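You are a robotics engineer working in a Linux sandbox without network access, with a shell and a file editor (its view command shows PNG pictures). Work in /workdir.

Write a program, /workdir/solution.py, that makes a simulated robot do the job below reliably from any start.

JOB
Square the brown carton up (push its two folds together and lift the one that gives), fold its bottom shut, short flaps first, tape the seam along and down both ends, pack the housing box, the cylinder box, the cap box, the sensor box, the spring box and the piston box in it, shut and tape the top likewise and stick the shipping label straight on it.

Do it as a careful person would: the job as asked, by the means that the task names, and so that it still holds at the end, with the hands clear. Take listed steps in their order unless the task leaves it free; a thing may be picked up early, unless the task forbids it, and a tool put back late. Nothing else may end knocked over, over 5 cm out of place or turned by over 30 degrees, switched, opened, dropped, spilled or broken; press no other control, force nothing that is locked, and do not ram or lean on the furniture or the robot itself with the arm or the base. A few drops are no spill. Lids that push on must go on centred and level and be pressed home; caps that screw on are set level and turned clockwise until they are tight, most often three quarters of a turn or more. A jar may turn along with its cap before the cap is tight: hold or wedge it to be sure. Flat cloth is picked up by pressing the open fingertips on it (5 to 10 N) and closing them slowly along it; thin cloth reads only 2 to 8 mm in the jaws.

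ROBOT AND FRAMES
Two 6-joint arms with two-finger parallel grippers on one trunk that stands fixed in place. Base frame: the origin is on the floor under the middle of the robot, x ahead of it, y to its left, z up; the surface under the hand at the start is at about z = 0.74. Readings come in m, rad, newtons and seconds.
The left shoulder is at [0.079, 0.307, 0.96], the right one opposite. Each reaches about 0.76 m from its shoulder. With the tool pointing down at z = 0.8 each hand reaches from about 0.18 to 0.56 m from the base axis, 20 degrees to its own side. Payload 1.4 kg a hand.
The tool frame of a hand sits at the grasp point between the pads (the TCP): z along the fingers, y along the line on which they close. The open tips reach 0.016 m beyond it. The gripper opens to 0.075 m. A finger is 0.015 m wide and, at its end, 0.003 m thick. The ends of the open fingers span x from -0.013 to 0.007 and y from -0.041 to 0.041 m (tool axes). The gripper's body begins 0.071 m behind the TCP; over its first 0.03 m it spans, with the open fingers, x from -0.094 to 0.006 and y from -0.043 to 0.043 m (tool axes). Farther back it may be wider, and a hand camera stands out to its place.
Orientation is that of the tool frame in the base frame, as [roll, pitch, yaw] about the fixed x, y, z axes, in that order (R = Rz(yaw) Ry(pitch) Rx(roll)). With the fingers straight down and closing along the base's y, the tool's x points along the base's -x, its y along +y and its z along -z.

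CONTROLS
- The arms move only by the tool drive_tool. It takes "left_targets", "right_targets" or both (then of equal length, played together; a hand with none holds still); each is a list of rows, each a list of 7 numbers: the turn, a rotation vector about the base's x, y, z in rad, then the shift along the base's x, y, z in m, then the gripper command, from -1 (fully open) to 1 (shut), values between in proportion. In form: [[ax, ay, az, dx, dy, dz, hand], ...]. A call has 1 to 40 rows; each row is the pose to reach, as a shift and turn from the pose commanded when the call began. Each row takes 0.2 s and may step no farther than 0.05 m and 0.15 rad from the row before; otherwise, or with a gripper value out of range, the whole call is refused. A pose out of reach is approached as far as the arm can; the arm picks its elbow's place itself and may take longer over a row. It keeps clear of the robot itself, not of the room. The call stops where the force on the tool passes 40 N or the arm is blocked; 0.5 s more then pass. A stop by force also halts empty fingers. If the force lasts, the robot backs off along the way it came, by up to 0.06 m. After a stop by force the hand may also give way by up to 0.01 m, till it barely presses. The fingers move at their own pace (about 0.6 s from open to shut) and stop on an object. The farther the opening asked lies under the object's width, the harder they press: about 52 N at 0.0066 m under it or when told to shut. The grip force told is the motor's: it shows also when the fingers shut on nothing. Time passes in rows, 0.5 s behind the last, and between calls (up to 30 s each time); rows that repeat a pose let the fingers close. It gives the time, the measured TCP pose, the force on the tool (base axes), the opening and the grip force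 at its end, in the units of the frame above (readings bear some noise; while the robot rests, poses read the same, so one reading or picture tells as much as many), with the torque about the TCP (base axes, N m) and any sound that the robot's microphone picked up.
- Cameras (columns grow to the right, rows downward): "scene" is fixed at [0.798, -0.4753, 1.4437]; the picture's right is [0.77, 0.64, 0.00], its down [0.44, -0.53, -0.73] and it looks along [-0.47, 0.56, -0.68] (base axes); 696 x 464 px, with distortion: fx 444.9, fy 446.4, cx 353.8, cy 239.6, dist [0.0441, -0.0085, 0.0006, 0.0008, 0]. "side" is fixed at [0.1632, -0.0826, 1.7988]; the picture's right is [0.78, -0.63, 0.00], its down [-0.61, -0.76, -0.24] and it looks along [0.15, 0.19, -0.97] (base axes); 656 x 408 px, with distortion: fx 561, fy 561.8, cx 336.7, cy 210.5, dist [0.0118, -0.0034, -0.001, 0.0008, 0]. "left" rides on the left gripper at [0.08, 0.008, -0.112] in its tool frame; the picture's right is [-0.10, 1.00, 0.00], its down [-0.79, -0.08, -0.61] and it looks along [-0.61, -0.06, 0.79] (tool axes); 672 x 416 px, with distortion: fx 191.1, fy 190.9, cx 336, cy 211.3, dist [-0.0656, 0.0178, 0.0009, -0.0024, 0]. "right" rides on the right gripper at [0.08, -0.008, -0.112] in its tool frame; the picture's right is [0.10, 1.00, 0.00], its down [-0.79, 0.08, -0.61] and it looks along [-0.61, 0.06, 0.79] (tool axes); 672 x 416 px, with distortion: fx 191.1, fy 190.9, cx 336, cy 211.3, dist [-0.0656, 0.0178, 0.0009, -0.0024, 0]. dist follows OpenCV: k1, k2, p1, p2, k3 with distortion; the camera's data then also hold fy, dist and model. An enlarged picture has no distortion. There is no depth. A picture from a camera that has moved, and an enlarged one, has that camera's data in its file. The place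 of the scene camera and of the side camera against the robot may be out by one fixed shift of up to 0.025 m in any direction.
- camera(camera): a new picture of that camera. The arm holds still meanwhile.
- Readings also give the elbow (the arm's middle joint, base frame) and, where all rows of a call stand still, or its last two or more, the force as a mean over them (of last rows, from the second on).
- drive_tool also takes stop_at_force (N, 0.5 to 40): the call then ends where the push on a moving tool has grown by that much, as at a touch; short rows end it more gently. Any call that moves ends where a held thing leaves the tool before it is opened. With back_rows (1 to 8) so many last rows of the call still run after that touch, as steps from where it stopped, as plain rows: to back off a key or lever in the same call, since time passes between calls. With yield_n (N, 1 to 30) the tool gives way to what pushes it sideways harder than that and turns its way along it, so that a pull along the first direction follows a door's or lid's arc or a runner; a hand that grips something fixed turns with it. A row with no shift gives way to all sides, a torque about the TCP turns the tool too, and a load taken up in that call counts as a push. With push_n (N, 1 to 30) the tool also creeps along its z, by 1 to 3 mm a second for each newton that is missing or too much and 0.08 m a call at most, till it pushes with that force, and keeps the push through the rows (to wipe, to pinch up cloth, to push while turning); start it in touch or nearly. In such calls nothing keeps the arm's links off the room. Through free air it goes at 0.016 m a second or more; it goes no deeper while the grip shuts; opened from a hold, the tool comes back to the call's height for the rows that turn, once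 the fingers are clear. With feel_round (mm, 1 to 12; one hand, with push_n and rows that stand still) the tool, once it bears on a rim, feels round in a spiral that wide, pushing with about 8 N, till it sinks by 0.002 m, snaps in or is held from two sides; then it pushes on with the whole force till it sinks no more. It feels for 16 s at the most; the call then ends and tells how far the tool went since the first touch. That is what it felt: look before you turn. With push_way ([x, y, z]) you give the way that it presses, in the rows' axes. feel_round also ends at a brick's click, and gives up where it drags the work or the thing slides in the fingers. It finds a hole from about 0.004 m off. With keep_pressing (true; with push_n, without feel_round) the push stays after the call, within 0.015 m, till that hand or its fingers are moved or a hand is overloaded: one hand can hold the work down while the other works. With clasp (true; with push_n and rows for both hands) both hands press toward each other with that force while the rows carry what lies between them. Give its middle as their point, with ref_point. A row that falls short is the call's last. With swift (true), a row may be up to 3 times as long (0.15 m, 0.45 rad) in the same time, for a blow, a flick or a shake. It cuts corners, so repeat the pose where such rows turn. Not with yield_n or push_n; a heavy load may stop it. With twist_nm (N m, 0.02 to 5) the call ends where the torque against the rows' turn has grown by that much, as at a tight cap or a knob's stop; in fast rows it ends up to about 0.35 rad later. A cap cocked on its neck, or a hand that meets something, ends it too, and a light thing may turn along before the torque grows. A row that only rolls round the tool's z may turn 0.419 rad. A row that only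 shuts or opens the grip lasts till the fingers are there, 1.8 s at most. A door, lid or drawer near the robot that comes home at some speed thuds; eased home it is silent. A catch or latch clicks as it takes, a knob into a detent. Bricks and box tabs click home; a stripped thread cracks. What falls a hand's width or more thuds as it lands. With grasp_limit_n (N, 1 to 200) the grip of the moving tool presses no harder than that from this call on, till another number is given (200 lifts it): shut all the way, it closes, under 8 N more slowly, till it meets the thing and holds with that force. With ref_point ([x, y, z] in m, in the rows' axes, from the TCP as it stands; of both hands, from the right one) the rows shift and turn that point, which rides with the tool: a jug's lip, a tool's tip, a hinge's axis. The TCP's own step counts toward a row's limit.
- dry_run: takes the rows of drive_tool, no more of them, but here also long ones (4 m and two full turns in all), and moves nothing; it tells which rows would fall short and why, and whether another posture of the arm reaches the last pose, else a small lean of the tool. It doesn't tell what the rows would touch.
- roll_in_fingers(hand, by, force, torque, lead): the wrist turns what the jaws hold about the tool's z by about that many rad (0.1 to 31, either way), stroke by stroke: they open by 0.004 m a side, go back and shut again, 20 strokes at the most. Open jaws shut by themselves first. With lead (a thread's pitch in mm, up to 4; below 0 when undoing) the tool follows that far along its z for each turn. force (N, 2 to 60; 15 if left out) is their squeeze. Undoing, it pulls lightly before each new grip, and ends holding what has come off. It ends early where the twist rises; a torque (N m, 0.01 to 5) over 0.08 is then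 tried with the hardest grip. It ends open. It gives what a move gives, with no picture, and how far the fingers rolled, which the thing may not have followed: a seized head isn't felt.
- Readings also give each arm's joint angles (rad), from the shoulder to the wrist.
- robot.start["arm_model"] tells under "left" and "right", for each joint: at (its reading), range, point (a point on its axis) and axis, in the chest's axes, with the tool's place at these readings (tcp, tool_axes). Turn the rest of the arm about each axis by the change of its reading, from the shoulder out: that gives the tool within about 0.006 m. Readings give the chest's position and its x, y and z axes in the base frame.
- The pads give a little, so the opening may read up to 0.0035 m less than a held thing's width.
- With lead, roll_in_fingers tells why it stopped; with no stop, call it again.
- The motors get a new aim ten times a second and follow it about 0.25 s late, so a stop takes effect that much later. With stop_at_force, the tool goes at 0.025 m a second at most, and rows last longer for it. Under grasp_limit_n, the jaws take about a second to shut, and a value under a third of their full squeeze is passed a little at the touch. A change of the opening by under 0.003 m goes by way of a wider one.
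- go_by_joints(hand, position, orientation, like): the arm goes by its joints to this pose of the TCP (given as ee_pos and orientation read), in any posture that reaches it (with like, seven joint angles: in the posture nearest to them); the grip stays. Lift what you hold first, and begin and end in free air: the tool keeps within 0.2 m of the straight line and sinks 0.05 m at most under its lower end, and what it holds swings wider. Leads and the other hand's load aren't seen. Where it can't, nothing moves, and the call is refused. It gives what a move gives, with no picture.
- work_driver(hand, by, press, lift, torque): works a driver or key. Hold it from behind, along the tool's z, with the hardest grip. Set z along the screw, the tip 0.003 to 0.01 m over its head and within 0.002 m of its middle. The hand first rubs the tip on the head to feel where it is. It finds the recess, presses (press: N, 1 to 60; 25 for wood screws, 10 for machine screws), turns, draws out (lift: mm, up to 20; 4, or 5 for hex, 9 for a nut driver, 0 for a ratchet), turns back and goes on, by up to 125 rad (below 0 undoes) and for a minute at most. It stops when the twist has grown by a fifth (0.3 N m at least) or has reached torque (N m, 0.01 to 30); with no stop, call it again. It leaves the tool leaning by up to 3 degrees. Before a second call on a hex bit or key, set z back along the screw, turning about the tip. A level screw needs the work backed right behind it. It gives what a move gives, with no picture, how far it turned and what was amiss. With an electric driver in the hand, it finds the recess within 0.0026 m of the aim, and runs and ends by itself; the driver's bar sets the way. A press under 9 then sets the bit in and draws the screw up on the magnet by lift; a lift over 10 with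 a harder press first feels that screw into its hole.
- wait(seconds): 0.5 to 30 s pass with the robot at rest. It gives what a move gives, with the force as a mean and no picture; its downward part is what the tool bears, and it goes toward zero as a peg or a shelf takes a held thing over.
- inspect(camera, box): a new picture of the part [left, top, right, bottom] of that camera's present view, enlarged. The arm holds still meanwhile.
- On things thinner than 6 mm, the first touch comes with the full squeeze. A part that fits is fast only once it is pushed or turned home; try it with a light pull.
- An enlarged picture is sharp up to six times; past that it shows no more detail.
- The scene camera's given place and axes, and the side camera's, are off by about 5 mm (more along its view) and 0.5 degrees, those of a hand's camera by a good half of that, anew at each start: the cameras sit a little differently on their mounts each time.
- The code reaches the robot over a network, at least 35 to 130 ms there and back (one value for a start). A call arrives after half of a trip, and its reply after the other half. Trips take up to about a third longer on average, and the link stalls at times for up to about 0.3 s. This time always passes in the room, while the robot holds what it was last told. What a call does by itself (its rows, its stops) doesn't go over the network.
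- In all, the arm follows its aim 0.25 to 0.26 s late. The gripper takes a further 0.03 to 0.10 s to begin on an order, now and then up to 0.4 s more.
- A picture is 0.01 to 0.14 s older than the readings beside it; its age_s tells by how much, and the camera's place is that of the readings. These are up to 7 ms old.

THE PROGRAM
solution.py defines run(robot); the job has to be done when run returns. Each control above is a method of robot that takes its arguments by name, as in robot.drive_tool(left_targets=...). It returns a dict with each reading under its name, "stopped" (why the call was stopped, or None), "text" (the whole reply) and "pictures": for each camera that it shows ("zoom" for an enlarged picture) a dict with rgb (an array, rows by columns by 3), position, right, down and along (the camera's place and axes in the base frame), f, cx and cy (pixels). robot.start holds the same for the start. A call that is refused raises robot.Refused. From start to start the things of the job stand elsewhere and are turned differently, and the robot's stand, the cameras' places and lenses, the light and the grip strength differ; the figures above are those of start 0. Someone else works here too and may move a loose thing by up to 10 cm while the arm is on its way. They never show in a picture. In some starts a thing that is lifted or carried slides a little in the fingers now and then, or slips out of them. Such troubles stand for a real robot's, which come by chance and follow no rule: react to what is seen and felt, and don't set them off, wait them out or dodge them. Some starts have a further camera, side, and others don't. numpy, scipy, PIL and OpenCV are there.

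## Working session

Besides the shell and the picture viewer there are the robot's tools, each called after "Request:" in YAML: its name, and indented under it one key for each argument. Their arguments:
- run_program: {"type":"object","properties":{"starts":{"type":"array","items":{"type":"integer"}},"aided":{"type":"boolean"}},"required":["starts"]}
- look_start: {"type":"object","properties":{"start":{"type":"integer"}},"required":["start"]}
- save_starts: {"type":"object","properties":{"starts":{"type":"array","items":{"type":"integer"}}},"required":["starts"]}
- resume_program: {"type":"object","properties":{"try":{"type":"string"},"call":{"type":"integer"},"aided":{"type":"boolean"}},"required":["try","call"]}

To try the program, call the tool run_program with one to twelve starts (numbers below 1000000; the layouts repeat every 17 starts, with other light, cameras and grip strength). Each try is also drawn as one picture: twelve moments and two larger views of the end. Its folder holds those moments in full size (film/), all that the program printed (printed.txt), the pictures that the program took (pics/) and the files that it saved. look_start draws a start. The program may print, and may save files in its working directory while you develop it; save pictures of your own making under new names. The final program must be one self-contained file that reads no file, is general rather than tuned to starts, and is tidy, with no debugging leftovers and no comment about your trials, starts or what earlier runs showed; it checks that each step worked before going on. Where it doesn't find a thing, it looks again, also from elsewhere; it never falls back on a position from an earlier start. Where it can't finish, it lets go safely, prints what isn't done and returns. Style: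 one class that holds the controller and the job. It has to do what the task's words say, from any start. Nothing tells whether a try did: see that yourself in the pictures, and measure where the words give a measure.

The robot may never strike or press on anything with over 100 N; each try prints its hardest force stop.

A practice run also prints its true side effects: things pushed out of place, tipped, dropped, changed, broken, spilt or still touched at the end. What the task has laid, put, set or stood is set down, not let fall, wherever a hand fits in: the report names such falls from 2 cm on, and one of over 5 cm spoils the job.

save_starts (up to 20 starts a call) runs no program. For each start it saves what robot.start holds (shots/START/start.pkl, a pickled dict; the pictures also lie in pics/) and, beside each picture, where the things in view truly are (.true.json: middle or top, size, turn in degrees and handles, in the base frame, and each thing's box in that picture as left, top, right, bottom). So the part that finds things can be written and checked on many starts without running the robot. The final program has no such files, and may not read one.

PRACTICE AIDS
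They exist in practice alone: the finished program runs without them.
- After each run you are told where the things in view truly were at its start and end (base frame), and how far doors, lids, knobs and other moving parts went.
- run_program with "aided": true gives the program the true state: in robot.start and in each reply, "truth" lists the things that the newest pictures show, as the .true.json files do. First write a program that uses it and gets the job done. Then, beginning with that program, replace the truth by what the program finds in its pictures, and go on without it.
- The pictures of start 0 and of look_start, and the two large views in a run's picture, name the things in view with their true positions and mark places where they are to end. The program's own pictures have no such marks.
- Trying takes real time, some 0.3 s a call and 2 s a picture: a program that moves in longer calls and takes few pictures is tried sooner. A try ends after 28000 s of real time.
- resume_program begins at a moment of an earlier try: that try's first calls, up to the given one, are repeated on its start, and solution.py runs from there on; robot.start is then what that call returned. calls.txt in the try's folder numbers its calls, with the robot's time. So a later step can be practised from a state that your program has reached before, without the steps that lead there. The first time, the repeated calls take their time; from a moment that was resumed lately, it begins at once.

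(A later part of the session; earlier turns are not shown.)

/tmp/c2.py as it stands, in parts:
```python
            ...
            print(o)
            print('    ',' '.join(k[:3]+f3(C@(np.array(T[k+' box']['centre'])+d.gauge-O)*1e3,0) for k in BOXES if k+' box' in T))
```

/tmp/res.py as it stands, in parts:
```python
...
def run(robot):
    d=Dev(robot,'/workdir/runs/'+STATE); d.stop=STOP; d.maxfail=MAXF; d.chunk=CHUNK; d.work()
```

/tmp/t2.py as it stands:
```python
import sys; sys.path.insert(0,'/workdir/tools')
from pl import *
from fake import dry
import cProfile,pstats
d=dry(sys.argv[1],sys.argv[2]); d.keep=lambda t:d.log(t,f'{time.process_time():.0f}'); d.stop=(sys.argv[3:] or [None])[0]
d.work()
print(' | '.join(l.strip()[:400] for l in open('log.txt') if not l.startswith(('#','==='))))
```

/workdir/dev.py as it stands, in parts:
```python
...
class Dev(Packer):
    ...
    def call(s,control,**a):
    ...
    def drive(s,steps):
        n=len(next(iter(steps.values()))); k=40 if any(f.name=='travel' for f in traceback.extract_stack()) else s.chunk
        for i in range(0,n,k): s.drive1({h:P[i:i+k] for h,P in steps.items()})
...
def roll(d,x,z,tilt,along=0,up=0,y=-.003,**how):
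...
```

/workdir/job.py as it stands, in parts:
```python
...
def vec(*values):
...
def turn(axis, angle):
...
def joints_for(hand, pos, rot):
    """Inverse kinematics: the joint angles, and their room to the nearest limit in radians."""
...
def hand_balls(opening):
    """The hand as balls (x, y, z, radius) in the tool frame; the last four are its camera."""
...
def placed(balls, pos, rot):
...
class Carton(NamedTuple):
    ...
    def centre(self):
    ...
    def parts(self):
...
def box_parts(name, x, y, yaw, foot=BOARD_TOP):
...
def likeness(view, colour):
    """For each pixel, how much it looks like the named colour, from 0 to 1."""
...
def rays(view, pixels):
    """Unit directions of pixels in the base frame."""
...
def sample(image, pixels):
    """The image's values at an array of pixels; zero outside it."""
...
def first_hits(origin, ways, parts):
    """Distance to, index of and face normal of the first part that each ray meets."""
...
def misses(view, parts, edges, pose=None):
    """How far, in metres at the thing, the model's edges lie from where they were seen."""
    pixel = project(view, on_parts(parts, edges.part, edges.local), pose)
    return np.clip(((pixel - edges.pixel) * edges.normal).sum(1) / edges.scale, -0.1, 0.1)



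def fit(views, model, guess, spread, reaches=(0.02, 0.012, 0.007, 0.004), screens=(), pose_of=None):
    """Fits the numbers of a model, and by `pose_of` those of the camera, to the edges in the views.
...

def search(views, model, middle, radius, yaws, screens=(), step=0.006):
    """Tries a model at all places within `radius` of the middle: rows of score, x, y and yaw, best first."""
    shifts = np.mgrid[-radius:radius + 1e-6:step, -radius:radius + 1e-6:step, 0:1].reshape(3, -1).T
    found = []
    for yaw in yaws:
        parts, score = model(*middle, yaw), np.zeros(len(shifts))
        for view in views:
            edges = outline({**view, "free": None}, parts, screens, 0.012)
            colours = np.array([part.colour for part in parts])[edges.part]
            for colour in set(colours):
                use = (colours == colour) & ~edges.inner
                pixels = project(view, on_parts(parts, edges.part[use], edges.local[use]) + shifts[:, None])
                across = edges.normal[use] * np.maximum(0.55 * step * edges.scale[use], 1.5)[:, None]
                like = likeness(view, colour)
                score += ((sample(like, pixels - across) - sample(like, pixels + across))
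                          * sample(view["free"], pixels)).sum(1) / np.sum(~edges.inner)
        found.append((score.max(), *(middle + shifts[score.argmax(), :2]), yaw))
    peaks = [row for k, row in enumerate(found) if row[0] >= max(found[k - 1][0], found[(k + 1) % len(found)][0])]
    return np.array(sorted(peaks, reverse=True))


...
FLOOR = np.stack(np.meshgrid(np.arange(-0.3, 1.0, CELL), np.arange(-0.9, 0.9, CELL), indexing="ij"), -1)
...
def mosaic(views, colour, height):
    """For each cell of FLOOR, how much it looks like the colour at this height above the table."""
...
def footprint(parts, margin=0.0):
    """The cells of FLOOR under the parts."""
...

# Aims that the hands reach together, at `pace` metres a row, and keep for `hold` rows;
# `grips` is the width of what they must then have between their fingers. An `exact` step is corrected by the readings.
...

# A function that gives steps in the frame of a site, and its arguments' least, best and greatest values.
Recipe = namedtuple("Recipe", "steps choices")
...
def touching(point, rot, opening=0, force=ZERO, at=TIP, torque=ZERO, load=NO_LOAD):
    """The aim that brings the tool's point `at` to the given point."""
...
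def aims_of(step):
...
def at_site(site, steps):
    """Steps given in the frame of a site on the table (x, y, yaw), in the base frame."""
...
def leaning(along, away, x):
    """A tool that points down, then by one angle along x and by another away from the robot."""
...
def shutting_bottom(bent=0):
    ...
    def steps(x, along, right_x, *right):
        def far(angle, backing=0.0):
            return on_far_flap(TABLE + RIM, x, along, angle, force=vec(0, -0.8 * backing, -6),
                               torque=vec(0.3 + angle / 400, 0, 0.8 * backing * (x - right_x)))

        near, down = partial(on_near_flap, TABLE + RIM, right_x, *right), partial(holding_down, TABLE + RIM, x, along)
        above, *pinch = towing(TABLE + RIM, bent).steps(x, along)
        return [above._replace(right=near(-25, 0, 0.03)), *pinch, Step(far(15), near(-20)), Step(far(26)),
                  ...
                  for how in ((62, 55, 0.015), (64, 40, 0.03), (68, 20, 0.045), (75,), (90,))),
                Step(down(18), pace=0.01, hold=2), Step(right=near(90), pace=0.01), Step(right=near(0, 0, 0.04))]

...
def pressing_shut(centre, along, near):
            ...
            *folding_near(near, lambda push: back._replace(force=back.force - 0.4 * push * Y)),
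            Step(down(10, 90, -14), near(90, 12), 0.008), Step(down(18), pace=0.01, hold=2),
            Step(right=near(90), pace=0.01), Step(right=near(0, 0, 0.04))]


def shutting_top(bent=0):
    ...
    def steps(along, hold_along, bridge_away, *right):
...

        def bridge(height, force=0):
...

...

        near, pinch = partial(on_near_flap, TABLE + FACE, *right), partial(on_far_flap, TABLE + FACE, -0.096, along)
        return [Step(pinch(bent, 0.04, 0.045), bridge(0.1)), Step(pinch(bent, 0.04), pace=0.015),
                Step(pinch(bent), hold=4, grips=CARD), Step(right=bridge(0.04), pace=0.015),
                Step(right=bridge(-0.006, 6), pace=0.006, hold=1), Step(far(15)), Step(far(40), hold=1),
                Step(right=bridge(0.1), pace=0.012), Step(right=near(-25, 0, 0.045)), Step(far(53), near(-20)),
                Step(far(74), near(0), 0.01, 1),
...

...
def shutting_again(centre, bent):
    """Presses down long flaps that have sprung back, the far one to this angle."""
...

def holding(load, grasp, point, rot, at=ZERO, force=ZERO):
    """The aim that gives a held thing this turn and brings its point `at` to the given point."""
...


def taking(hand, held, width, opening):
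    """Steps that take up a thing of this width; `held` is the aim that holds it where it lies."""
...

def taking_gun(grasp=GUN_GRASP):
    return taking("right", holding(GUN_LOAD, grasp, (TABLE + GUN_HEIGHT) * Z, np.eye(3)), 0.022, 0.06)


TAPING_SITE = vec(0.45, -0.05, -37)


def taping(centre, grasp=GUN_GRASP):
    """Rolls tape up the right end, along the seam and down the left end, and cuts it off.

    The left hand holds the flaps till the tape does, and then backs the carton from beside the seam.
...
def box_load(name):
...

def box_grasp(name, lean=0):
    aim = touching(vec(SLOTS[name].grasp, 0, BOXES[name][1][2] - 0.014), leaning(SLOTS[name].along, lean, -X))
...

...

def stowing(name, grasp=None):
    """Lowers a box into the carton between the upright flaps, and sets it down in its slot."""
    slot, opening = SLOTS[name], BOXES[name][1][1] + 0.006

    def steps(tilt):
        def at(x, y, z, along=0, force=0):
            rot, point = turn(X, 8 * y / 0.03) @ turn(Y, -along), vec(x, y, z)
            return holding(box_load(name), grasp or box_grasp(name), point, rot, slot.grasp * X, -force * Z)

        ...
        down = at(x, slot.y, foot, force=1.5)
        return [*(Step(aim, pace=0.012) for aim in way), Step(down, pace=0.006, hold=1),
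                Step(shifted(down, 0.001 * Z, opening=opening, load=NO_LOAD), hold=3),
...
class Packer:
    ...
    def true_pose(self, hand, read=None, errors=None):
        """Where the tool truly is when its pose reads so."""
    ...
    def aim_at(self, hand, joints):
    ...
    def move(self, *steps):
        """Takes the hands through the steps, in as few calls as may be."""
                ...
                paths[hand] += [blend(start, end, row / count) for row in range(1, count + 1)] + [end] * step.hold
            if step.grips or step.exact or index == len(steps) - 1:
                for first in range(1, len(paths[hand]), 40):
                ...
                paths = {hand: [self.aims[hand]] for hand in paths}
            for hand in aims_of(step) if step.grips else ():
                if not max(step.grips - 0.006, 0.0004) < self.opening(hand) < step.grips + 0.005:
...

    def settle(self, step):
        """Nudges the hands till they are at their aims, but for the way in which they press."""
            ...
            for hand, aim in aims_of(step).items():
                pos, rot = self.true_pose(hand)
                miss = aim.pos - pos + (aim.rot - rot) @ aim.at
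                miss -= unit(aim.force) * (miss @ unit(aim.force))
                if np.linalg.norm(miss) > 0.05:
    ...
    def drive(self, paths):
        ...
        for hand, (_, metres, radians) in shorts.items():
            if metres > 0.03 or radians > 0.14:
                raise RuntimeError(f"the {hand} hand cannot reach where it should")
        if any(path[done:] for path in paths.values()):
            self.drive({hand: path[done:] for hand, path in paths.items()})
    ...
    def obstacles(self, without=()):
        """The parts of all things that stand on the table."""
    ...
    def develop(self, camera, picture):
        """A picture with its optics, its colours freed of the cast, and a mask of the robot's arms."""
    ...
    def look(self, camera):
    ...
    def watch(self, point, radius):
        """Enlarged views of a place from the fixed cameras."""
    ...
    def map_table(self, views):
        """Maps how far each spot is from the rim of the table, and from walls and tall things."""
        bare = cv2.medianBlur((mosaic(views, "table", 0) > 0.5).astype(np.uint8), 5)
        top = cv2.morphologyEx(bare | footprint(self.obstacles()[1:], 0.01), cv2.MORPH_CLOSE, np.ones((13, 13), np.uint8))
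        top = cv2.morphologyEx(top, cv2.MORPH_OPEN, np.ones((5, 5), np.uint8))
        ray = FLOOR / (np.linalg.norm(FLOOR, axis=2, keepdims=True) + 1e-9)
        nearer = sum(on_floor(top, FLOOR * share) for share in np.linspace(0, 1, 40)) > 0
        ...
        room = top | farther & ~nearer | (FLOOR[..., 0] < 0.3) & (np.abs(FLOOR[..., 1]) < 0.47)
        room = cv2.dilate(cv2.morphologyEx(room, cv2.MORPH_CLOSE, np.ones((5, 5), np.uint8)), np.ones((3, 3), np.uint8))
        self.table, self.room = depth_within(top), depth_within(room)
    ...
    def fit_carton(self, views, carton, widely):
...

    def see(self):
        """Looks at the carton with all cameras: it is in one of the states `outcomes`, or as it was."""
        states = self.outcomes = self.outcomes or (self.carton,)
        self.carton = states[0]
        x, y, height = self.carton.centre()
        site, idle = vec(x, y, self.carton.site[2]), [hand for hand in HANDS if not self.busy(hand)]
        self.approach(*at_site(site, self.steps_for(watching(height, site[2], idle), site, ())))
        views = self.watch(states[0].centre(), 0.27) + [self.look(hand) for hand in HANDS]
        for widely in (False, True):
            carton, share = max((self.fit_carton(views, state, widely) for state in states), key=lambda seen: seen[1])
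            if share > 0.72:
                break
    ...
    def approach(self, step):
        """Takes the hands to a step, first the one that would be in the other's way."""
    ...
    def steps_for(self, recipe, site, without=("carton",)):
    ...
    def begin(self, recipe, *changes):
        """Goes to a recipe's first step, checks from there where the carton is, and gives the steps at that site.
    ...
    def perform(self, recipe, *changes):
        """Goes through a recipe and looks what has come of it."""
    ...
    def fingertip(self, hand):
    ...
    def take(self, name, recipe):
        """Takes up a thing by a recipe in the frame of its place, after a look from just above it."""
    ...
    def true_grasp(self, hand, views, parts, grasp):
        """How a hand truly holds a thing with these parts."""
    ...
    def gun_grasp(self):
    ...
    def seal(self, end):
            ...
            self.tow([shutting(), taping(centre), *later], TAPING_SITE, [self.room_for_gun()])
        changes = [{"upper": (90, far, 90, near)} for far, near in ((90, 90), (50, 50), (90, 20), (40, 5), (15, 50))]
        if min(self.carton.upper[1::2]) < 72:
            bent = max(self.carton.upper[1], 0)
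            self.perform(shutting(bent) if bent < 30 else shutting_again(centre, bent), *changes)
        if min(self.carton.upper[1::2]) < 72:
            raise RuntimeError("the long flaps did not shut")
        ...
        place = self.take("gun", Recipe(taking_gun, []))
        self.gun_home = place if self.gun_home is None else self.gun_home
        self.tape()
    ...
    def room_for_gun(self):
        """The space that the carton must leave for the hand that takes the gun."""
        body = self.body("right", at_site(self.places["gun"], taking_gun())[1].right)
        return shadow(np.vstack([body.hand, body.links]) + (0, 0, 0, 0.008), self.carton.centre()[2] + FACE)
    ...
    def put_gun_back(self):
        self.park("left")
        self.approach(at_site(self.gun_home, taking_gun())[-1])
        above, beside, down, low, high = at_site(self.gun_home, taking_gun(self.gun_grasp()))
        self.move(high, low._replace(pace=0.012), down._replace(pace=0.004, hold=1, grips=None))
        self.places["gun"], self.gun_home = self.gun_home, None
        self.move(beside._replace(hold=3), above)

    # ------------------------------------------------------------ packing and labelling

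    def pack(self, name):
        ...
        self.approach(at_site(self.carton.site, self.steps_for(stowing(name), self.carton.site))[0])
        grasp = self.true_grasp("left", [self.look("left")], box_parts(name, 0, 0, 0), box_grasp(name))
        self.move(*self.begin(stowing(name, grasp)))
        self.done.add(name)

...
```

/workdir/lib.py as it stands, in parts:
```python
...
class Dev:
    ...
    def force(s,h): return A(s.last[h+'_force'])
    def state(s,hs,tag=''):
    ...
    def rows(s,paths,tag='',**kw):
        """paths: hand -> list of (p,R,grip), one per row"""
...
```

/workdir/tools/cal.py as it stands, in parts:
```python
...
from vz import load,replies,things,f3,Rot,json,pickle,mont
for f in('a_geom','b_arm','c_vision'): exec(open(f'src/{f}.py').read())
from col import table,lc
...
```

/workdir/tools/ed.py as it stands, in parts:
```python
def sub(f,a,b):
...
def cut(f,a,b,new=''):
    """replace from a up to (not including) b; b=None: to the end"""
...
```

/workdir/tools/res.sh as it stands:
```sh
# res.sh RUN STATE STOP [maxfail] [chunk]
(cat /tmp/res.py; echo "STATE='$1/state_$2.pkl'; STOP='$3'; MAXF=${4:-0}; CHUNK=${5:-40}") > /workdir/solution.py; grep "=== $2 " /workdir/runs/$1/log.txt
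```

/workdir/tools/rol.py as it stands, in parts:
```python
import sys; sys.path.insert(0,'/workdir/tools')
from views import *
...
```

```bash
cd /workdir; cat > /tmp/e1.py <<'E'
import sys; sys.path.insert(0,'/workdir/tools')
from ed import *
sub('c_vision','''def search(views, model''','''def cover(view, parts, others):
    """The area that looks like card, less all other, that the parts cover in a view where no other card shows."""
    grid = np.stack(np.meshgrid(*(np.arange(2, size, 4) for size in view["free"].shape[::-1])), -1).reshape(-1, 2)
    (eye, rot), ways = view["pose"], rays(view, grid)
    covered = np.isin(first_hits(eye, ways, [*parts, *others])[1], range(len(parts)))
    covered &= first_hits(eye, ways, [part for part in others if part.colour == "card"])[1] < 0
    area = (4 * np.linalg.norm(parts[0].pos - eye) / view["focal"][0]) ** 2 * (ways @ rot[:, 2]) ** 3
    return (area * (2 * sample(likeness(view, "card"), grid) - 1))[covered & (sample(view["free"], grid) > 0.9)].sum()


def search(views, model''')
sub('c_vision','def cover(view, parts, others):','def cover(view, parts, others, middle):')
sub('c_vision','np.linalg.norm(parts[0].pos - eye) / view','np.linalg.norm(middle - eye) / view')
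sub('c_vision','-0.1, 0.1)\n\n\n\n','-0.1, 0.1)\n\n\n')
sub('h_carton','''        views = self.watch(states[0].centre(), 0.27) + [self.look(hand) for hand in HANDS]
        for widely in (False, True):
            carton, share = max((self.fit_carton(views, state, widely) for state in states), key=lambda seen: seen[1])
''','''        views = self.watch(states[0].centre(), 0.27) + [self.look(hand) for hand in idle]
        for widely in (False, True):
            carton, share = max((self.fit_carton(views, state, widely) for state in states),
                                key=lambda seen: self.merit(views, *seen))
''')
sub('h_carton','''    def see(self):''','''    def merit(self, views, carton, share):
        """How well a state of the carton explains the views, by its outline and by what it covers."""
        others, middle = self.obstacles(["carton"])[1:], self.carton.centre()
        return share + sum(cover(view, carton.parts(), others, middle) for view in views) / 0.02

    def see(self):''')
sub('h_carton','''        states = self.outcomes = self.outcomes or (self.carton,)
        self.carton = states[0]
''','''        self.outcomes = self.outcomes or (self.carton,)
        held_down = self.aims["left"].force.any()
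        states = [state for state in self.outcomes if state.upper[1] > 72 or not held_down]
        self.carton = states[0]
''')
cut('h_carton','''        changes = [{"upper": (90, far, 90, near)}''','''        self.gun_home = place if''','''        changes = [{"upper": (90, far, 90, near)} for far, near in ((90, 90), (50, 50), (90, 25), (45, 8), (15, 50))]
        if min(self.carton.upper[1::2]) < 72:
            bent = max(self.carton.upper[1], 0)
            self.move(*self.begin(shutting(bent) if bent < 30 else shutting_again(centre, bent), *changes))
            if self.fingertip("left")[2] > centre + FACE + 0.006:
                raise RuntimeError("the far flap does not go down")
            self.see()
        self.outcomes = tuple(self.carton._replace(**change) for change in changes)
        if min(self.carton.upper[1::2]) < 72:
            raise RuntimeError("the long flaps did not shut")
        self.carton, self.outcomes = self.outcomes[0], self.outcomes[:2]
        place = self.take("gun", taking_gun())
''')
# gun lean
cut('e_moves','def taking_gun(','TAPING_SITE =','''def taking_gun(grasp=GUN_GRASP):
    def steps(lean):
        handle = GUN_GRASP[0]
        held = holding(GUN_LOAD, grasp, handle + (TABLE + GUN_HEIGHT) * Z, turn(X, lean), handle)
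        return taking("right", held, 0.022, 0.06)

    return Recipe(steps, [(-8, 0, 8)])


''')
sub('h_carton','at_site(self.places["gun"], taking_gun())[1]','at_site(self.places["gun"], taking_gun().steps(0))[1]')
cut('h_carton','''        self.approach(at_site(self.gun_home, taking_gun())[-1])''','''        self.move(high, low''','''        home = self.gun_home
        self.approach(at_site(home, self.steps_for(taking_gun(), home))[-1])
        above, beside, down, low, high = at_site(home, self.steps_for(taking_gun(self.gun_grasp()), home))
''')
sub('h_carton','self.places["gun"], self.gun_home = self.gun_home, None','self.places["gun"], self.gun_home = home, None')
# boxes
cut('e_moves','def box_grasp(','def stowing(','''def box_grasp(name, lean=0, pitch=0):
    slot = SLOTS[name]
    return touching(vec(slot.grasp, 0, BOXES[name][1][2] - 0.014), leaning(slot.along + pitch, lean, -X))[:2]


def taking_box(name, foot):
    """Takes up a box, in the frame of its place."""
    def steps(*leans):
        held, width = holding(box_load(name), box_grasp(name, *leans), foot * Z, np.eye(3)), BOXES[name][1][1]
        return taking("left", held, width, width + 0.02)

    return Recipe(steps, [(-25, 0, 25), (-10, 0, 10)])


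''')
sub('e_moves','''def stowing(name, grasp=None):
    """Lowers a box into the carton between the upright flaps, and sets it down in its slot."""
    slot, opening = SLOTS[name], BOXES[name][1][1] + 0.006
''','''def stowing(name, slid=ZERO):
    """Lowers a box between the upright flaps and sets it down in its slot; the fingers may have `slid` on it."""
    slot, width = SLOTS[name], BOXES[name][1][1]
    grasp, opening = (box_grasp(name)[0] + slid, box_grasp(name)[1]), width + 0.006
''')
sub('e_moves','grasp or box_grasp(name), point','grasp, point')
sub('e_moves','Step(down, pace=0.006, hold=1),','Step(down, pace=0.006, hold=1, grips=width),')
sub('h_carton','''        grasp = self.true_grasp("left", [self.look("left")], box_parts(name, 0, 0, 0), box_grasp(name))
        self.move(*self.begin(stowing(name, grasp)))
''','''        grasp = self.true_grasp("left", [self.look("left")], box_parts(name, 0, 0, 0, 0), box_grasp(name))
        steps = self.begin(stowing(name, grasp[0] - box_grasp(name)[0]))
        self.move(*steps[:6])
        if self.true_pose("left")[0][2] > self.aims["left"].pos[2] + 0.018:
            raise RuntimeError(f"the {name} box does not go down into its slot")
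        self.move(*steps[6:])
''')
sub('e_moves','bridge(-0.006, 6)','bridge(-0.006, 9)')
sub('f_core','''            if metres > 0.03 or radians > 0.14:
''','''            if metres > 0.03 or radians > 0.14:
                self.aims[hand] = self.aim_at(hand, joints_for(hand, *self.sent[hand])[0])
''')
E
python3 /tmp/e1.py; python3 tools/lint.py x; grep -h "grasp \[" runs/085_start{69,73}/log.txt | tr '\n' ' '
```

```text
undefined: set() {'lower', 'corner', 'upper', 'lying', 'site'} 2082 lines
unused: ['__init__']
long: [224, 1057, 1515, 1554, 1679]
   grasp [-4 0 -3] [0 3 0]    grasp [0 0 -1] [0 1 0]    grasp [-3 0 1] [0 -1 0]    grasp [-3 0 -1] [0 1 0]    grasp [-19 0 3] [0 3 0]    grasp [-2 0 -1] [0 -1 0]    grasp [1 0 4] [0 0 0]    grasp [-2 1 0] [0 1 0]    grasp [-8 0 -3] [0 3 0]    grasp [-6 0 -1] [0 0 1]    grasp [-8 0 -4] [0 3 0]    grasp [-2 1 0] [0 -1 1]    grasp [0 0 -1] [0 2 0]    grasp [1 0 0] [0 2 0]    grasp [0 0 -2] [0 1 0]    grasp [0 -1 -3] [0 -1 1]    grasp [-1 1 -1] [0 0 0]    grasp [-2 1 0] [0 1 0]    grasp [-6 1 -2] [0 4 1]    grasp [-1 0 -2] [0 -1 1] 
```

```bash
cd /workdir; sed -i 's/box_parts(name, 0, 0, 0, 0)/box_parts(name, 0, 0, 0)/' src/h_carton.py; awk 'length>120{print FILENAME": "$0}' src/*.py; sed -n '/=== pack-cyl/,/=== pack-cap/p' runs/085_start69/log.txt | cut -c1-160
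```

```text
src/c_vision.py:                  np.column_stack([np.tile(index, 3), np.r_[0 * index + count, 0 * index + count + 1, np.roll(index, 1)]]))
src/e_moves.py:         far, near = partial(holding_down, centre, -0.072, along, tilt=-14, opening=0.012), partial(on_near_flap, centre, *right)
src/f_core.py:                 "focal": vec(picture["f"], picture.get("fy", picture["f"])), "middle": vec(picture["cx"], picture["cy"]),
src/f_core.py:                 views.append(self.develop(camera, self.call("inspect", camera=camera, box=box.ravel().tolist())["pictures"]["zoom"]))
src/g_survey.py:         top = cv2.morphologyEx(bare | footprint(self.obstacles()[1:], 0.01), cv2.MORPH_CLOSE, np.ones((13, 13), np.uint8))
=== pack-cylinder call 264 t=773 real=996 cpu=118
   plan taking_ m-17  0s
   plan taking_ m-74  0s
#269 take Le[0 0 21]F[-2 -1 7] op45.1 cap[533 333 772 172 14]
#270 take Le[-11 3 -4] op45.0 cap[541 333 834 172 16]
#271 approac LF[6 -6 2] op44.3 cap[386 25 959 139 18]
   grasp [-19 0 3] [0 3 0]
#273 approac LF[5 -3 1] op44.3 cap[370 39 956 139 15]
   fit3 0.80 [407 7 -40] c92 [1 0 1 0] err[-1 1 0 0]
#277 pack Le[-1 3 -3]F[5 -5 1] cap[354 11 765 145 0] lbf=90
#278 pack L 
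=== pack-cap call 278 t=804 real=1026 cpu=120
```

```bash
cd /workdir; cat > /tmp/e2.py <<'E'
import sys; sys.path.insert(0,'/workdir/tools')
from ed import *
sub('c_vision','np.r_[0 * index + count, 0 * index + count + 1, np.roll(index, 1)]','np.r_[[count] * count, [count + 1] * count, np.roll(index, 1)]')
sub('e_moves','''        far, near = partial(holding_down, centre, -0.072, along, tilt=-14, opening=0.012), partial(on_near_flap, centre, *right)
''','''        far = partial(holding_down, centre, -0.072, along, tilt=-14, opening=0.012)
        near = partial(on_near_flap, centre, *right)
''')
sub('f_core','''picture["f"])), "middle": vec(picture["cx"], picture["cy"]),
                "dist"''','''picture["f"])),
                "middle": vec(picture["cx"], picture["cy"]), "dist"''')
sub('f_core','''                views.append(self.develop(camera, self.call("inspect", camera=camera, box=box.ravel().tolist())["pictures"]["zoom"]))
''','''                reply = self.call("inspect", camera=camera, box=box.ravel().tolist())
                views.append(self.develop(camera, reply["pictures"]["zoom"]))
''')
cut('g_survey','''        bare = cv2.medianBlur''','''        ray = FLOOR''','''        def square(size):
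            return np.ones((size, size), np.uint8)

        bare = cv2.medianBlur((mosaic(views, "table", 0) > 0.5).astype(np.uint8), 5)
        top = cv2.morphologyEx(bare | footprint(self.obstacles()[1:], 0.01), cv2.MORPH_CLOSE, square(13))
        top = cv2.morphologyEx(top, cv2.MORPH_OPEN, square(5))
''')
sub('g_survey','np.ones((5, 5), np.uint8)), np.ones((3, 3), np.uint8))','square(5)), square(3))')
sub('dev.py',"for f in traceback.extract_stack()) else s.chunk","for f in traceback.extract_stack()) else s.chunk if s.n<getattr(s,'chunk_till',1e9) else 40")
E
python3 /tmp/e2.py; python3 tools/lint.py x; cat /tmp/res.py; sh tools/res.sh 085_start73 tuck_top lay_label 1 8; sed -i 's/d.work()/d.chunk_till=363; d.work()/' solution.py; cat solution.py; (time python3 /tmp/t2.py 085_start73 pack-cap lay_label) 2>&1 | tail -12 | cut -c1-200
```

```text
undefined: set() {'lower', 'lying', 'corner', 'upper', 'site'} 2087 lines
unused: ['__init__']
long: []
import sys; sys.path.insert(0,'/workdir')
from dev import *
def run(robot):
    d=Dev(robot,'/workdir/runs/'+STATE); d.stop=STOP; d.maxfail=MAXF; d.chunk=CHUNK; d.work()
=== tuck_top call 334 t=976 real=1243 cpu=137
import sys; sys.path.insert(0,'/workdir')
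from dev import *
def run(robot):
    d=Dev(robot,'/workdir/runs/'+STATE); d.stop=STOP; d.maxfail=MAXF; d.chunk=CHUNK; d.chunk_till=363; d.work()
STATE='085_start73/state_tuck_top.pkl'; STOP='lay_label'; MAXF=1; CHUNK=8
                   ~~~^^^^^^^^^^^^^^^^^^^^^^^^^^^^^^^^^^^^^^^^^^^^^^^^^^^^^^^^^^^^^^^
  File "/workdir/job.py", line 1718, in <genexpr>
    return share + sum(cover(view, carton.parts(), others, middle) for view in views) / 0.02
                       ~~~~~^^^^^^^^^^^^^^^^^^^^^^^^^^^^^^^^^^^^^^
  File "/workdir/job.py", line 559, in cover
    grid = np.stack(np.meshgrid(*(np.arange(2, size, 4) for size in view["free"].shape[::-1])), -1).reshape(-1, 2)
                                                                    ~~~~^^^^^^^^
TypeError: 'NoneType' object is not subscriptable

real	0m5.018s
user	0m4.978s
sys	0m0.032s
```

```bash
cd /workdir; cat /tmp/t2.py tools/fake.py
```

```text
import sys; sys.path.insert(0,'/workdir/tools')
from pl import *
from fake import dry
import cProfile,pstats
d=dry(sys.argv[1],sys.argv[2]); d.keep=lambda t:d.log(t,f'{time.process_time():.0f}'); d.stop=(sys.argv[3:] or [None])[0]
d.work()
print(' | '.join(l.strip()[:400] for l in open('log.txt') if not l.startswith(('#','==='))))
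"""kinematic stand-in robot, for catching errors offline"""
import sys; sys.path.insert(0,'/workdir')
from dev import *
class Fake:
    Refused=ValueError
    def __init__(s,start): s.start=start; s.st={**start,'text':'','stopped':None}; s.rows=0
    def drive_tool(s,**k):
        s.st=dict(s.st)
        for h in HANDS:
            if h+'_targets' in k:
                T=np.array(k[h+'_targets']); T0=np.r_[[np.zeros(7)],T]
                assert len(T)<=40 and np.linalg.norm(np.diff(T0[:,3:6],axis=0),axis=1).max()<=.05 and max(np.linalg.norm(to_rotvec(from_rotvec(a[:3])@from_rotvec(b[:3]).T)) for a,b in zip(T0,T0[1:]))<=.15 and abs(T[:,6]).max()<=1
                r=T[-1]; s.st[h+'_ee_pos']=s.st[h+'_ee_pos']+r[3:6]; s.st[h+'_orientation']=Rotation.from_matrix(from_rotvec(r[:3])@Rotation.from_euler('xyz',s.st[h+'_orientation']).as_matrix()).as_euler('xyz'); s.st[h+'_opening']=(1-r[6])*WIDE/2
        s.st['time_s']+=.2*len(T)+.6; return s.st
    def camera(s,**k): return s.st
    def wait(s,**k): return s.st
class Dry(Dev):
    """no vision: everything is as expected"""
    def look(s,c): return None
    def move(s,*st): super().move(*(x._replace(grips=None,exact=False) for x in st))
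    def watch(s,*a): return []
    def fit_carton(s,views,c,w): return c,.9
    def true_grasp(s,h,v,p,g): return g
    def keep(s,t): pass
    def note(s,*a): return ''
    def update(s,*a,**k): return True
    def tape_profile(s,v): return np.ones(3)
    def refind(s,v,m,g,*a): return g,.9
import dev
dev.fit=lambda v,m,g,*a,**k:(np.array(g),0,.9)
def dry(run,tag='re'):
    os.makedirs(f'/tmp/mock/{run}',exist_ok=True); os.chdir(f'/tmp/mock/{run}')
    d=Dry(None,f'/workdir/runs/{run}/state_{tag}.pkl'); d.robot=Fake({**d.readings,'pictures':{}})
    if tag=='re': d.carton=flat_carton(*d.places['carton'])
    d.sent={h:d.read_pose(h) for h in HANDS}; d.aims={h:Aim(*d.true_pose(h),d.aims[h].opening,load=d.aims[h].load) for h in HANDS}; return d
```

```bash
cd /workdir; sed -i 's/^    def keep(s,t): pass/    def keep(s,t): pass\n    def merit(s,v,c,sh): return sh\n    spans=0\n    def span(s): s.spans+=1; return .37-.015*(1-s.spans%2)/' tools/fake.py; sed -i 's/^    def wait(s,\*\*k): return s.st/    wait=go_by_joints=camera/' tools/fake.py; (time python3 /tmp/t2.py 085_start73 survey) 2>&1 | tail -12 | cut -c1-900
```

```text
touch left -21.7 | touch right -19.3 | square_up 3 | plan tucking pinchin danglin m12 [396 67 -81] 4s | stand_up 8 | plan tucking pinchin m12 [435 27 -86] 4s | tuck_bottom 14 | plan shuttin taping. rolling rolling towing. m9 [402 -104 -49] 26s | seal-bottom 45 | lay_down 46 | turn_upright 47 | plan stowing stowing stowing stowing stowing stowing towing. m15 [410 0 -40] 0s | plan taking_ m-5  0s | pack-housing 48 | pack-cylinder 48 | pack-cap 48 | pack-sensor 49 | pack-spring 49 | pack-piston 50 | plan tucking towing. m12 [375 15 -77] 3s | tuck_top 54 | plan shuttin taping. labelli towing. m1 [455 -155 -52] 20s | plan shuttin m1  2s | plan taping. m2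  2s | plan taping. m2  2s | seal-top 82 | plan taking_ m2  0s | plan labelli m5  0s | lay_label 82 | press_label 83 | park-left-right 83 | END []

real	1m22.770s
user	1m22.662s
sys	0m0.088s
```

Request:
resume_program:
  try: "085_start73"
  call: 334
  aided: true

```text
start 73: the program ran to its end; ended at 1380 s after 120 calls; force stops 0; side effects: none; picture: runs/088_start73/film.png
truly, at the start (base frame, m): brown carton middle [0.468, 0.014, 0.742], turned -93.0 degrees; housing box middle [0.559, 0.381, 0.763], turned -103.0 degrees; brown carton inside top [0.429, 0.017, 0.818], turned -93.0 degrees; cylinder box middle [0.526, 0.255, 0.765], turned -108.0 degrees; cap box middle [0.482, 0.401, 0.766], turned -106.0 degrees; sensor box middle [0.449, 0.275, 0.761], turned -102.0 degrees; spring box middle [0.411, 0.42, 0.762], turned -101.0 degrees; piston box middle [0.378, 0.294, 0.763], turned -107.0 degrees; shipping label middle [0.593, -0.413, 0.815], turned -107.0 degrees; brown carton left bottom flap middle [0.391, 0.054, 0.748], turned to 0.0 degrees (shut 90.0, open 0.0); order board middle [0.459, 0.337, 0.744], turned -105.0 degrees; brown carton front bottom flap middle [0.385, 0.019, 0.742], turned to 0.0 degrees (shut 90.0, open 0.0); brown carton back bottom flap middle [0.376, -0.13, 0.751], turned to 0.0 degrees (shut 90.0, open 0.0); brown carton left wall middle [0.47, 0.049, 0.748], turned to 2.0 degrees (shut 90.0, open 0.0); brown carton right bottom flap middle [0.378, -0.166, 0.744], turned to -0.0 degrees (shut 90.0, open 0.0); brown carton back wall middle [0.459, -0.135, 0.751], turned to 178.0 degrees (shut 90.0, open 0.0)
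truly, at the end (base frame, m): brown carton middle [0.51, -0.084, 0.787], turned -45.0 degrees; housing box middle [0.487, -0.16, 0.762], turned 142.0 degrees; brown carton inside top [0.456, -0.138, 0.748], turned -45.0 degrees; cylinder box middle [0.457, -0.202, 0.764], turned 137.0 degrees; cap box middle [0.386, -0.135, 0.765], turned 140.0 degrees; sensor box middle [0.416, -0.103, 0.76], turned -43.0 degrees; spring box middle [0.42, -0.166, 0.797], turned 139.0 degrees; piston box middle [0.439, -0.118, 0.789], turned -40.0 degrees; shipping label middle [0.593, -0.413, 0.815], turned -107.0 degrees; brown carton left top flap middle [0.403, -0.086, 0.829], turned to 90.0 degrees (shut 90.0, open 0.0); brown carton back top flap middle [0.428, -0.165, 0.833], turned to 90.1 degrees (shut 90.0, open 0.0); brown carton back wall middle [0.401, -0.192, 0.787], turned to 89.6 degrees (shut 90.0, open 0.0); brown carton right top flap middle [0.508, -0.19, 0.829], turned to 90.0 degrees (shut 90.0, open 0.0); brown carton left wall middle [0.376, -0.059, 0.787], turned to 90.4 degrees (shut 90.0, open 0.0); brown carton front top flap middle [0.483, -0.111, 0.833], turned to 90.3 degrees (shut 90.0, open 0.0); brown carton right wall middle [0.535, -0.217, 0.787], turned to 90.4 degrees (shut 90.0, open 0.0)
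truly, parts that move: brown carton left bottom flap turns from 90 (shut) to 0 (open) degrees: 0 at the start, -0.5 to 172 on the way, 89.7 at the end; brown carton front bottom flap turns from 90 (shut) to 0 (open) degrees: 0 at the start, 0 to 90.6 on the way, 90 at the end; brown carton back bottom flap turns from 90 (shut) to 0 (open) degrees: 0 at the start, -0.1 to 90.5 on the way, 90 at the end; brown carton left wall turns from 90 (shut) to 0 (open) degrees: 2 at the start, 2 to 90.8 on the way, 90.4 at the end; brown carton right bottom flap turns from 90 (shut) to 0 (open) degrees: -0 at the start, -0 to 172 on the way, 89.7 at the end; brown carton back wall turns from 90 (shut) to 0 (open) degrees: 178 at the start, 45 to 178 on the way, 89.6 at the end; brown carton right wall turns from 90 (shut) to 0 (open) degrees: 2 at the start, 2 to 135 on the way, 90.4 at the end; brown carton right top flap turns from 90 (shut) to 0 (open) degrees: -0 at the start, -0 to 110.5 on the way, 90 at the end
```

```bash
cd /workdir; cut -c1-170 runs/088*/log.txt | grep -v "tape R\|tape L\|fit[0-9]W"
```

```text
   plan shuttin taping. labelli towing. m1 [451 -170 -53] 26s
   fit3 0.58 [362 17 -81] c93 [63 -2 65 -4]
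#340 perform L op2.5 housing[394 -32 762 96 0] cylinder[336 -40 764 100 0] spring[327 8 796 101 2]
#341 perform L op2.5 cap[320 52 765 98 2]
#342 perform LF[-5 4 0] op2.3 carton[458 -20 787 -73 90]
#343 perform LF[-7 5 -2] op2.3 carton[484 -84 787 -62 90]
#344 perform L op2.3 carton[499 -125 787 -56 90]
#345 perform L 
#346 perform L 
   fit4 0.72 [443 -171 -56] c93 [63 4 66 -2] err[1 0 0 0]
   plan shuttin m1  2s
   fit4 0.88 [440 -172 -56] c94 [65 -1 66 0] err[-2 -1 0 0]
#359 seal L op2.5 R carton[495 -128 789 -55 91]
#360 seal L op2.5 R 
#361 seal L op2.5 Re[-2 -1 -3]F[-7 1 2] rtf=68
#362 seal L op2.5 Re[-1 -1 18]F[-1 -3 15] ltf=70 rtf=74
#363 seal Le[5 4 5]F[2 6 10] op8.9 Re[-3 -3 21]F[0 -6 19] carton[498 -122 791 -51 92] ltf=74 ktf=-6 ftf=12 lw=90 rtf=78
#364 seal Le[6 -8 20]F[-1 5 12] op11.5 Re[0 -5 -12] carton[494 -136 806 -55 97] ktf=-1
#365 seal Le[5 -9 20]F[0 5 11] op10.8 RF[4 1 1] ltf=75 ftf=14
#367 seal Le[-18 12 -18]F[-3 4 8] Re[16 5 6] carton[482 -126 787 -21 90] ltf=89 ftf=3
#367 seal Le[-18 12 -18]F[-3 4 8] Re[16 5 6] carton[482 -126 787 -21 90] ltf=89 ftf=3
#368 seal Le[-1 18 -8]F[-5 4 1] Re[11 -12 49] carton[478 -170 787 -44 90] ftf=-8 ltf=74 rtf=66 !! stopped in row 16 (left hand): the held thing left the tool; the command
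FAIL seal-top RuntimeError('stopped in row 16 (left hand): the held thing left the tool; the commanded pose is now the measured one') seal:1919 move:1296 drive:45 drive1:
=== fail368 call 368 t=1091 real=143 cpu=34
#369 let_go Le[-1 4 -10]F[-5 3 -2] R cap[355 -219 765 140 0] sensor[386 -188 760 -43 0] ltf=68 ftf=-1
#370 park Le[-1 4 -9] carton[481 -170 787 -46 90]
   fit4 0.63 [430 -223 -48] c92 [62 -1 63 0] err[0 0 0 -2]
=== recover380 call 380 t=1123 real=186 cpu=46
   plan shuttin taping. labelli towing. m-5 [456 -139 -50] 21s
   fit3 0.79 [429 -223 -46] c91 [62 -1 65 -2]
#386 perform L op2.7 cylinder[426 -286 764 136 0]
#387 perform L carton[509 -86 787 -49 90]
   fit4 0.66 [456 -136 -49] c91 [63 3 66 -4] err[1 0 0 0]
   plan shuttin m-3  2s
   fit4 0.84 [453 -137 -49] c91 [65 1 66 -1] err[-2 -1 0 0]
#400 seal L op2.8 Re[-1 0 -3] ftf=3
#401 seal LF[1 -1 5] op2.8 RF[-6 1 -2] ltf=85 ftf=39 rtf=86
#402 seal Le[-10 18 -9]F[-1 2 13] R carton[506 -84 787 -47 90] ltf=90 ktf=4 ftf=90 rtf=90
#403 seal Le[-16 16 -8]F[0 0 18] R carton[508 -81 787 -46 90] ktf=90
#404 seal Le[-16 16 -8]F[1 0 18] RF[4 -1 -1] 
   fit3 0.80 [458 -136 -46] c90 [83 82 89 82] err[1 -1 0 0]
   fit3 0.71 [458 -135 -46] c90 [94 77 89 16] err[1 0 0 0]
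   plan taking_ m-3  0s
#413 take Re[3 -2 6]F[-2 1 5] op22.1 gun[441 -471 773 -73 6]
#414 take RF[3 1 -6] op22.0 gun[438 -471 837 -73 8]
   grasp [-6 0 -4] [0 3 0]
   plan taking_ m-4  0s
#441 approac Re[-3 1 -2]F[-5 1 -3] op22.0 gun[435 -469 832 -73 8]
   grasp [-1 1 0] [0 -1 1]
   plan taking_ m-5  0s
#445 put_gun RF[6 1 -6] op22.0 
#446 put_gun Re[0 0 7]F[-2 1 6] op22.0 gun[439 -469 774 -72 8]
#447 put_gun R gun[440 -472 769 -66 0]
   fit4 0.79 [460 -138 -45] c90 [82 85 80 85] err[0 0 0 0]
   fit4 0.77 [460 -139 -45] c90 [95 58 87 69] err[0 -1 0 0]
   tape [45 47 54 63 59 54 57 57 nan nan nan] min45
=== seal-top call 454 t=1379 real=524 cpu=81
STOPPED
```

```bash
cd /workdir; ls runs/088_start73/pics | wc -l; ls runs/088_start73/pics | grep png | head -70 | tr '\n' ' '; sed -n '25,30p' runs/088_start73/calls.txt; sed -n '359,364p' runs/088_start73/calls.txt
```

```text
84
380_right.png 384_zoom.png 385_zoom.png 386_left.png 396_zoom.png 397_zoom.png 398_left.png 399_right.png 403_zoom.png 404_zoom.png 405_left.png 406_right.png 426_zoom.png 427_zoom.png 428_left.png 429_right.png 432_zoom.png 433_zoom.png 434_left.png 440_zoom.png 441_zoom.png 442_left.png 443_right.png 446_zoom.png 447_zoom.png 448_left.png 449_right.png 457_zoom.png 458_zoom.png 459_right.png 462_zoom.png 463_right.png 467_zoom.png 468_zoom.png 469_right.png 494_zoom.png 495_zoom.png 496_right.png 503_zoom.png 504_zoom.png 505_left.png 506_right.png 25 74.2 s drive_tool
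26 74.4 s camera
27 79.3 s drive_tool
28 79.4 s camera
29 88.3 s drive_tool
30 91.7 s drive_tool
359 1065.2 s drive_tool
360 1066.0 s drive_tool
361 1068.4 s drive_tool
362 1070.6 s drive_tool
363 1072.9 s drive_tool
364 1075.1 s drive_tool
```

```bash
cd /workdir; python3 - <<'E'
s=open('/tmp/c2.py').read()
import re
s=re.sub(r"for run,tag,calls in .*:","for run,tag,calls in (('088_start73','fail368',(360,361,362,363)),('062_start22','half',(348,351,354))):",s)
s=s.replace("            print('    ',","            B=placed(hand_balls(0),*d.true_pose('right')); B[:,:3]=(B[:,:3]-O)@C.T; print('   low body',[f3(b*1e3,0) for b in B if b[1]-b[3]<-.07 and b[2]-b[3]<.135]); continue\n            print('    ',")
open('/tmp/c2.py','w').write(s)
E
python3 /tmp/c2.py
```

```text
088_start73 360 rows1 ltf=68 ftf=1 ktf=0 lw=88 rtf=66 l[-96 76 103] z[0.92 0.01 -0.39] F[1 0 1] r[-54 -24 157] z[-0.60 0.15 -0.79] F[2 1 0]
   low body []
088_start73 361 rows8 ltf=68 ktf=0 ftf=1 lw=88 rtf=68 l[-95 76 103] z[0.92 0.01 -0.39] F[1 0 0] r[-54 -25 84] z[-0.60 0.14 -0.79] F[-5 -5 2]
   low body ['[4 -61 141 18]', '[22 -59 127 18]', '[41 -57 114 18]', '[59 -56 100 18]', '[47 -36 145 34]', '[64 -40 167 34]']
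088_start73 362 rows8 ltf=70 ktf=-1 ftf=1 lw=88 rtf=74 l[-96 76 103] z[0.92 0.01 -0.40] F[1 0 0] r[-52 -24 81] z[-0.62 0.17 -0.76] F[2 -3 15]
   low body ['[7 -63 134 18]', '[25 -61 120 18]', '[43 -60 105 18]', '[61 -58 91 18]', '[51 -39 137 34]', '[68 -44 158 34]']
088_start73 363 rows8 ltf=74 ktf=-6 ftf=12 lw=90 rtf=78 l[-91 61 101] z[0.94 0.17 -0.31] F[-3 5 10] r[-52 -27 75] z[-0.61 0.21 -0.76] F[5 -3 19]
   low body ['[4 -71 128 18]', '[22 -71 114 18]', '[40 -71 99 18]', '[58 -71 85 18]', '[50 -51 131 34]', '[67 -57 152 34]']
062_start22 348 rows4 ltf=67 ktf=1 ftf=-0 lw=88 rtf=67 l[-88 78 103] z[0.77 -0.00 -0.64] F[0 0 0] r[-52 -31 98] z[-0.60 0.14 -0.78] F[1 0 2]
   low body ['[25 -64 140 18]', '[43 -62 126 18]', '[61 -59 112 18]', '[49 -41 158 34]']
062_start22 351 rows0 ltf=98 ktf=-6 lw=88 ftf=-0 l[-88 77 103] z[0.77 -0.00 -0.64] F[1 0 0] r[-51 -29 52] z[-0.60 0.13 -0.79] F[0 1 6]
   low body ['[7 -65 108 18]', '[26 -63 94 18]', '[44 -60 81 18]', '[62 -58 67 18]', '[50 -39 113 34]', '[67 -43 135 34]', '[83 -47 157 34]']
062_start22 354 rows8 ltf=100 ktf=-6 lw=88 ftf=41 l[-89 36 88] z[0.76 0.44 -0.48] F[1 0 4] r[-51 -30 50] z[-0.59 0.12 -0.80] F[-1 1 5]
   low body ['[7 -64 107 18]', '[25 -62 94 18]', '[44 -59 80 18]', '[62 -57 67 18]', '[49 -38 112 34]', '[66 -41 135 34]', '[82 -45 157 34]']
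```

```bash
cd /workdir; sed -i "s/print('   low body'.*continue/print('   T',f3(C@r['right_wrist_torque'],2),r['text'].split('hardest press')[-1][:150].split(chr(10))[0]); continue/" /tmp/c2.py; python3 /tmp/c2.py | grep " T "; ls runs/088_start73/film
```

```text
   T [-0.01 -0.03 0.03] time_s: 1066.0
   T [0.12 -0.02 0.06] time_s: 1068.4
   T [-0.17 -0.35 0.06] time_s: 1070.6
   T [-0.12 -0.46 0.17] time_s: 1072.9
   T [-0.06 0.04 -0.01] time_s: 1022.1
   T [-0.25 -0.18 0.07] time_s: 1025.3
   T [-0.21 -0.27 0.06] time_s: 1027.7
00_0s.png
01_48s.png
02_79s.png
03_129s.png
04_191s.png
05_298s.png
06_397s.png
07_561s.png
08_700s.png
09_1007s.png
10_1177s.png
11_1380s.png
```

```bash
cd /workdir; cat > /tmp/e3.py <<'E'
import sys; sys.path.insert(0,'/workdir/tools')
from ed import *
cut('d_aims','# Aims that the hands reach together','# A function that gives','''# Aims that the hands reach together, at `pace` metres a row, and keep for `hold` rows. `grips` is the width of what
# they must then have between their fingers, and `short` how far above the aims they may stay at most.
# An `exact` step is corrected by the readings.
Step = namedtuple("Step", "left right pace hold grips short exact", defaults=(None, None, 0.03, 0, None, None, False))

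''')
sub('f_core','if step.grips or step.exact or','if step.grips or step.short or step.exact or')
cut('f_core','''            for hand in aims_of(step) if step.grips else ():''','''    def settle''','''                self.check(step)

    def miss(self, hand, aim):
        """From where the aim's point of the tool is to where it should be."""
        pos, rot = self.true_pose(hand)
        return aim.pos - pos + (aim.rot - rot) @ aim.at

    def check(self, step):
        for hand, aim in aims_of(step).items():
            if step.grips and not max(step.grips - 0.006, 0.0004) < self.opening(hand) < step.grips + 0.005:
                raise RuntimeError(f"the {hand} hand does not hold what it should")
            if step.short and self.miss(hand, aim)[2] < -step.short:
                raise RuntimeError(f"the {hand} hand does not get down to where it should")

''')
sub('f_core','''                pos, rot = self.true_pose(hand)
                miss = aim.pos - pos + (aim.rot - rot) @ aim.at
''','''                miss = self.miss(hand, aim)
''')
sub('h_carton','''            self.move(*self.begin(shutting(bent) if bent < 30 else shutting_again(centre, bent), *changes))
            if self.fingertip("left")[2] > centre + FACE + 0.006:
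                raise RuntimeError("the far flap does not go down")
            self.see()
''','''            self.perform(shutting(bent) if bent < 30 else shutting_again(centre, bent), *changes)
''')
cut('h_carton','        steps = self.begin(stowing(name, grasp[0]','        self.done.add(name)','''        self.move(*self.begin(stowing(name, grasp[0] - box_grasp(name)[0])))
''')
sub('e_moves','hold=1, grips=width),','hold=1, grips=width, short=0.018),')
sub('e_moves','''                Step(down(18), pace=0.01, hold=2), Step(right=near(90), pace=0.01), Step(right=near(0, 0, 0.04))]''','''                Step(down(18), pace=0.01, hold=2, short=0.003), Step(right=near(90), pace=0.01),
                Step(right=near(0, 0, 0.04))]''')
sub('e_moves','near(90, 12), 0.008), Step(down(18), pace=0.01, hold=2),','near(90, 12), 0.008), Step(down(18), pace=0.01, hold=2, short=0.003),')
cut('e_moves','''        return [Step(pinch(bent, 0.04, 0.045), bridge(0.1))''','''                Step(right=bridge(0.1), pace=0.012)''','''        return [Step(pinch(bent, 0.04, 0.045), bridge(0.1)), Step(pinch(bent, 0.04), bridge(0.04), 0.015),
                Step(right=bridge(-0.006, 7), pace=0.006, hold=1, short=0.016), Step(pinch(bent), hold=4, grips=CARD),
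                Step(far(15)), Step(far(40), hold=1, grips=CARD),
''')
E
python3 /tmp/e3.py; python3 tools/lint.py x; grep -h "F\[.* 1[6-9]\]" runs/085*/log.txt | grep -o "perform Le\[[^]]*\]" | tr '\n' ' ';  sh tools/res.sh 085_start73 tuck_top lay_label 0 8; sed -i 's/d.work()/d.chunk_till=364; d.take=lambda *a:sys.exit(); d.work()/' solution.py
```

```text
undefined: set() {'site', 'upper', 'lying', 'corner', 'lower'} 2091 lines
unused: ['__init__']
long: []
perform Le[-2 12 -9] perform Le[-17 19 -10] perform Le[-17 19 -10] perform Le[-18 18 -9] perform Le[-18 18 -9] perform Le[-10 4 -11] perform Le[-10 3 -10] perform Le[-3 10 -7] perform Le[-13 17 -8] perform Le[-13 17 -8] perform Le[-4 12 -8] perform Le[0 30 -11] perform Le[-1 30 -11] perform Le[-15 16 -8] perform Le[-15 16 -8] perform Le[-10 3 -9] perform Le[-10 3 -8] perform Le[-4 3 -13] perform Le[-3 10 -8] perform Le[-4 4 -9] perform Le[-5 10 -7] perform Le[-18 7 -6] === tuck_top call 334 t=976 real=1243 cpu=137
```

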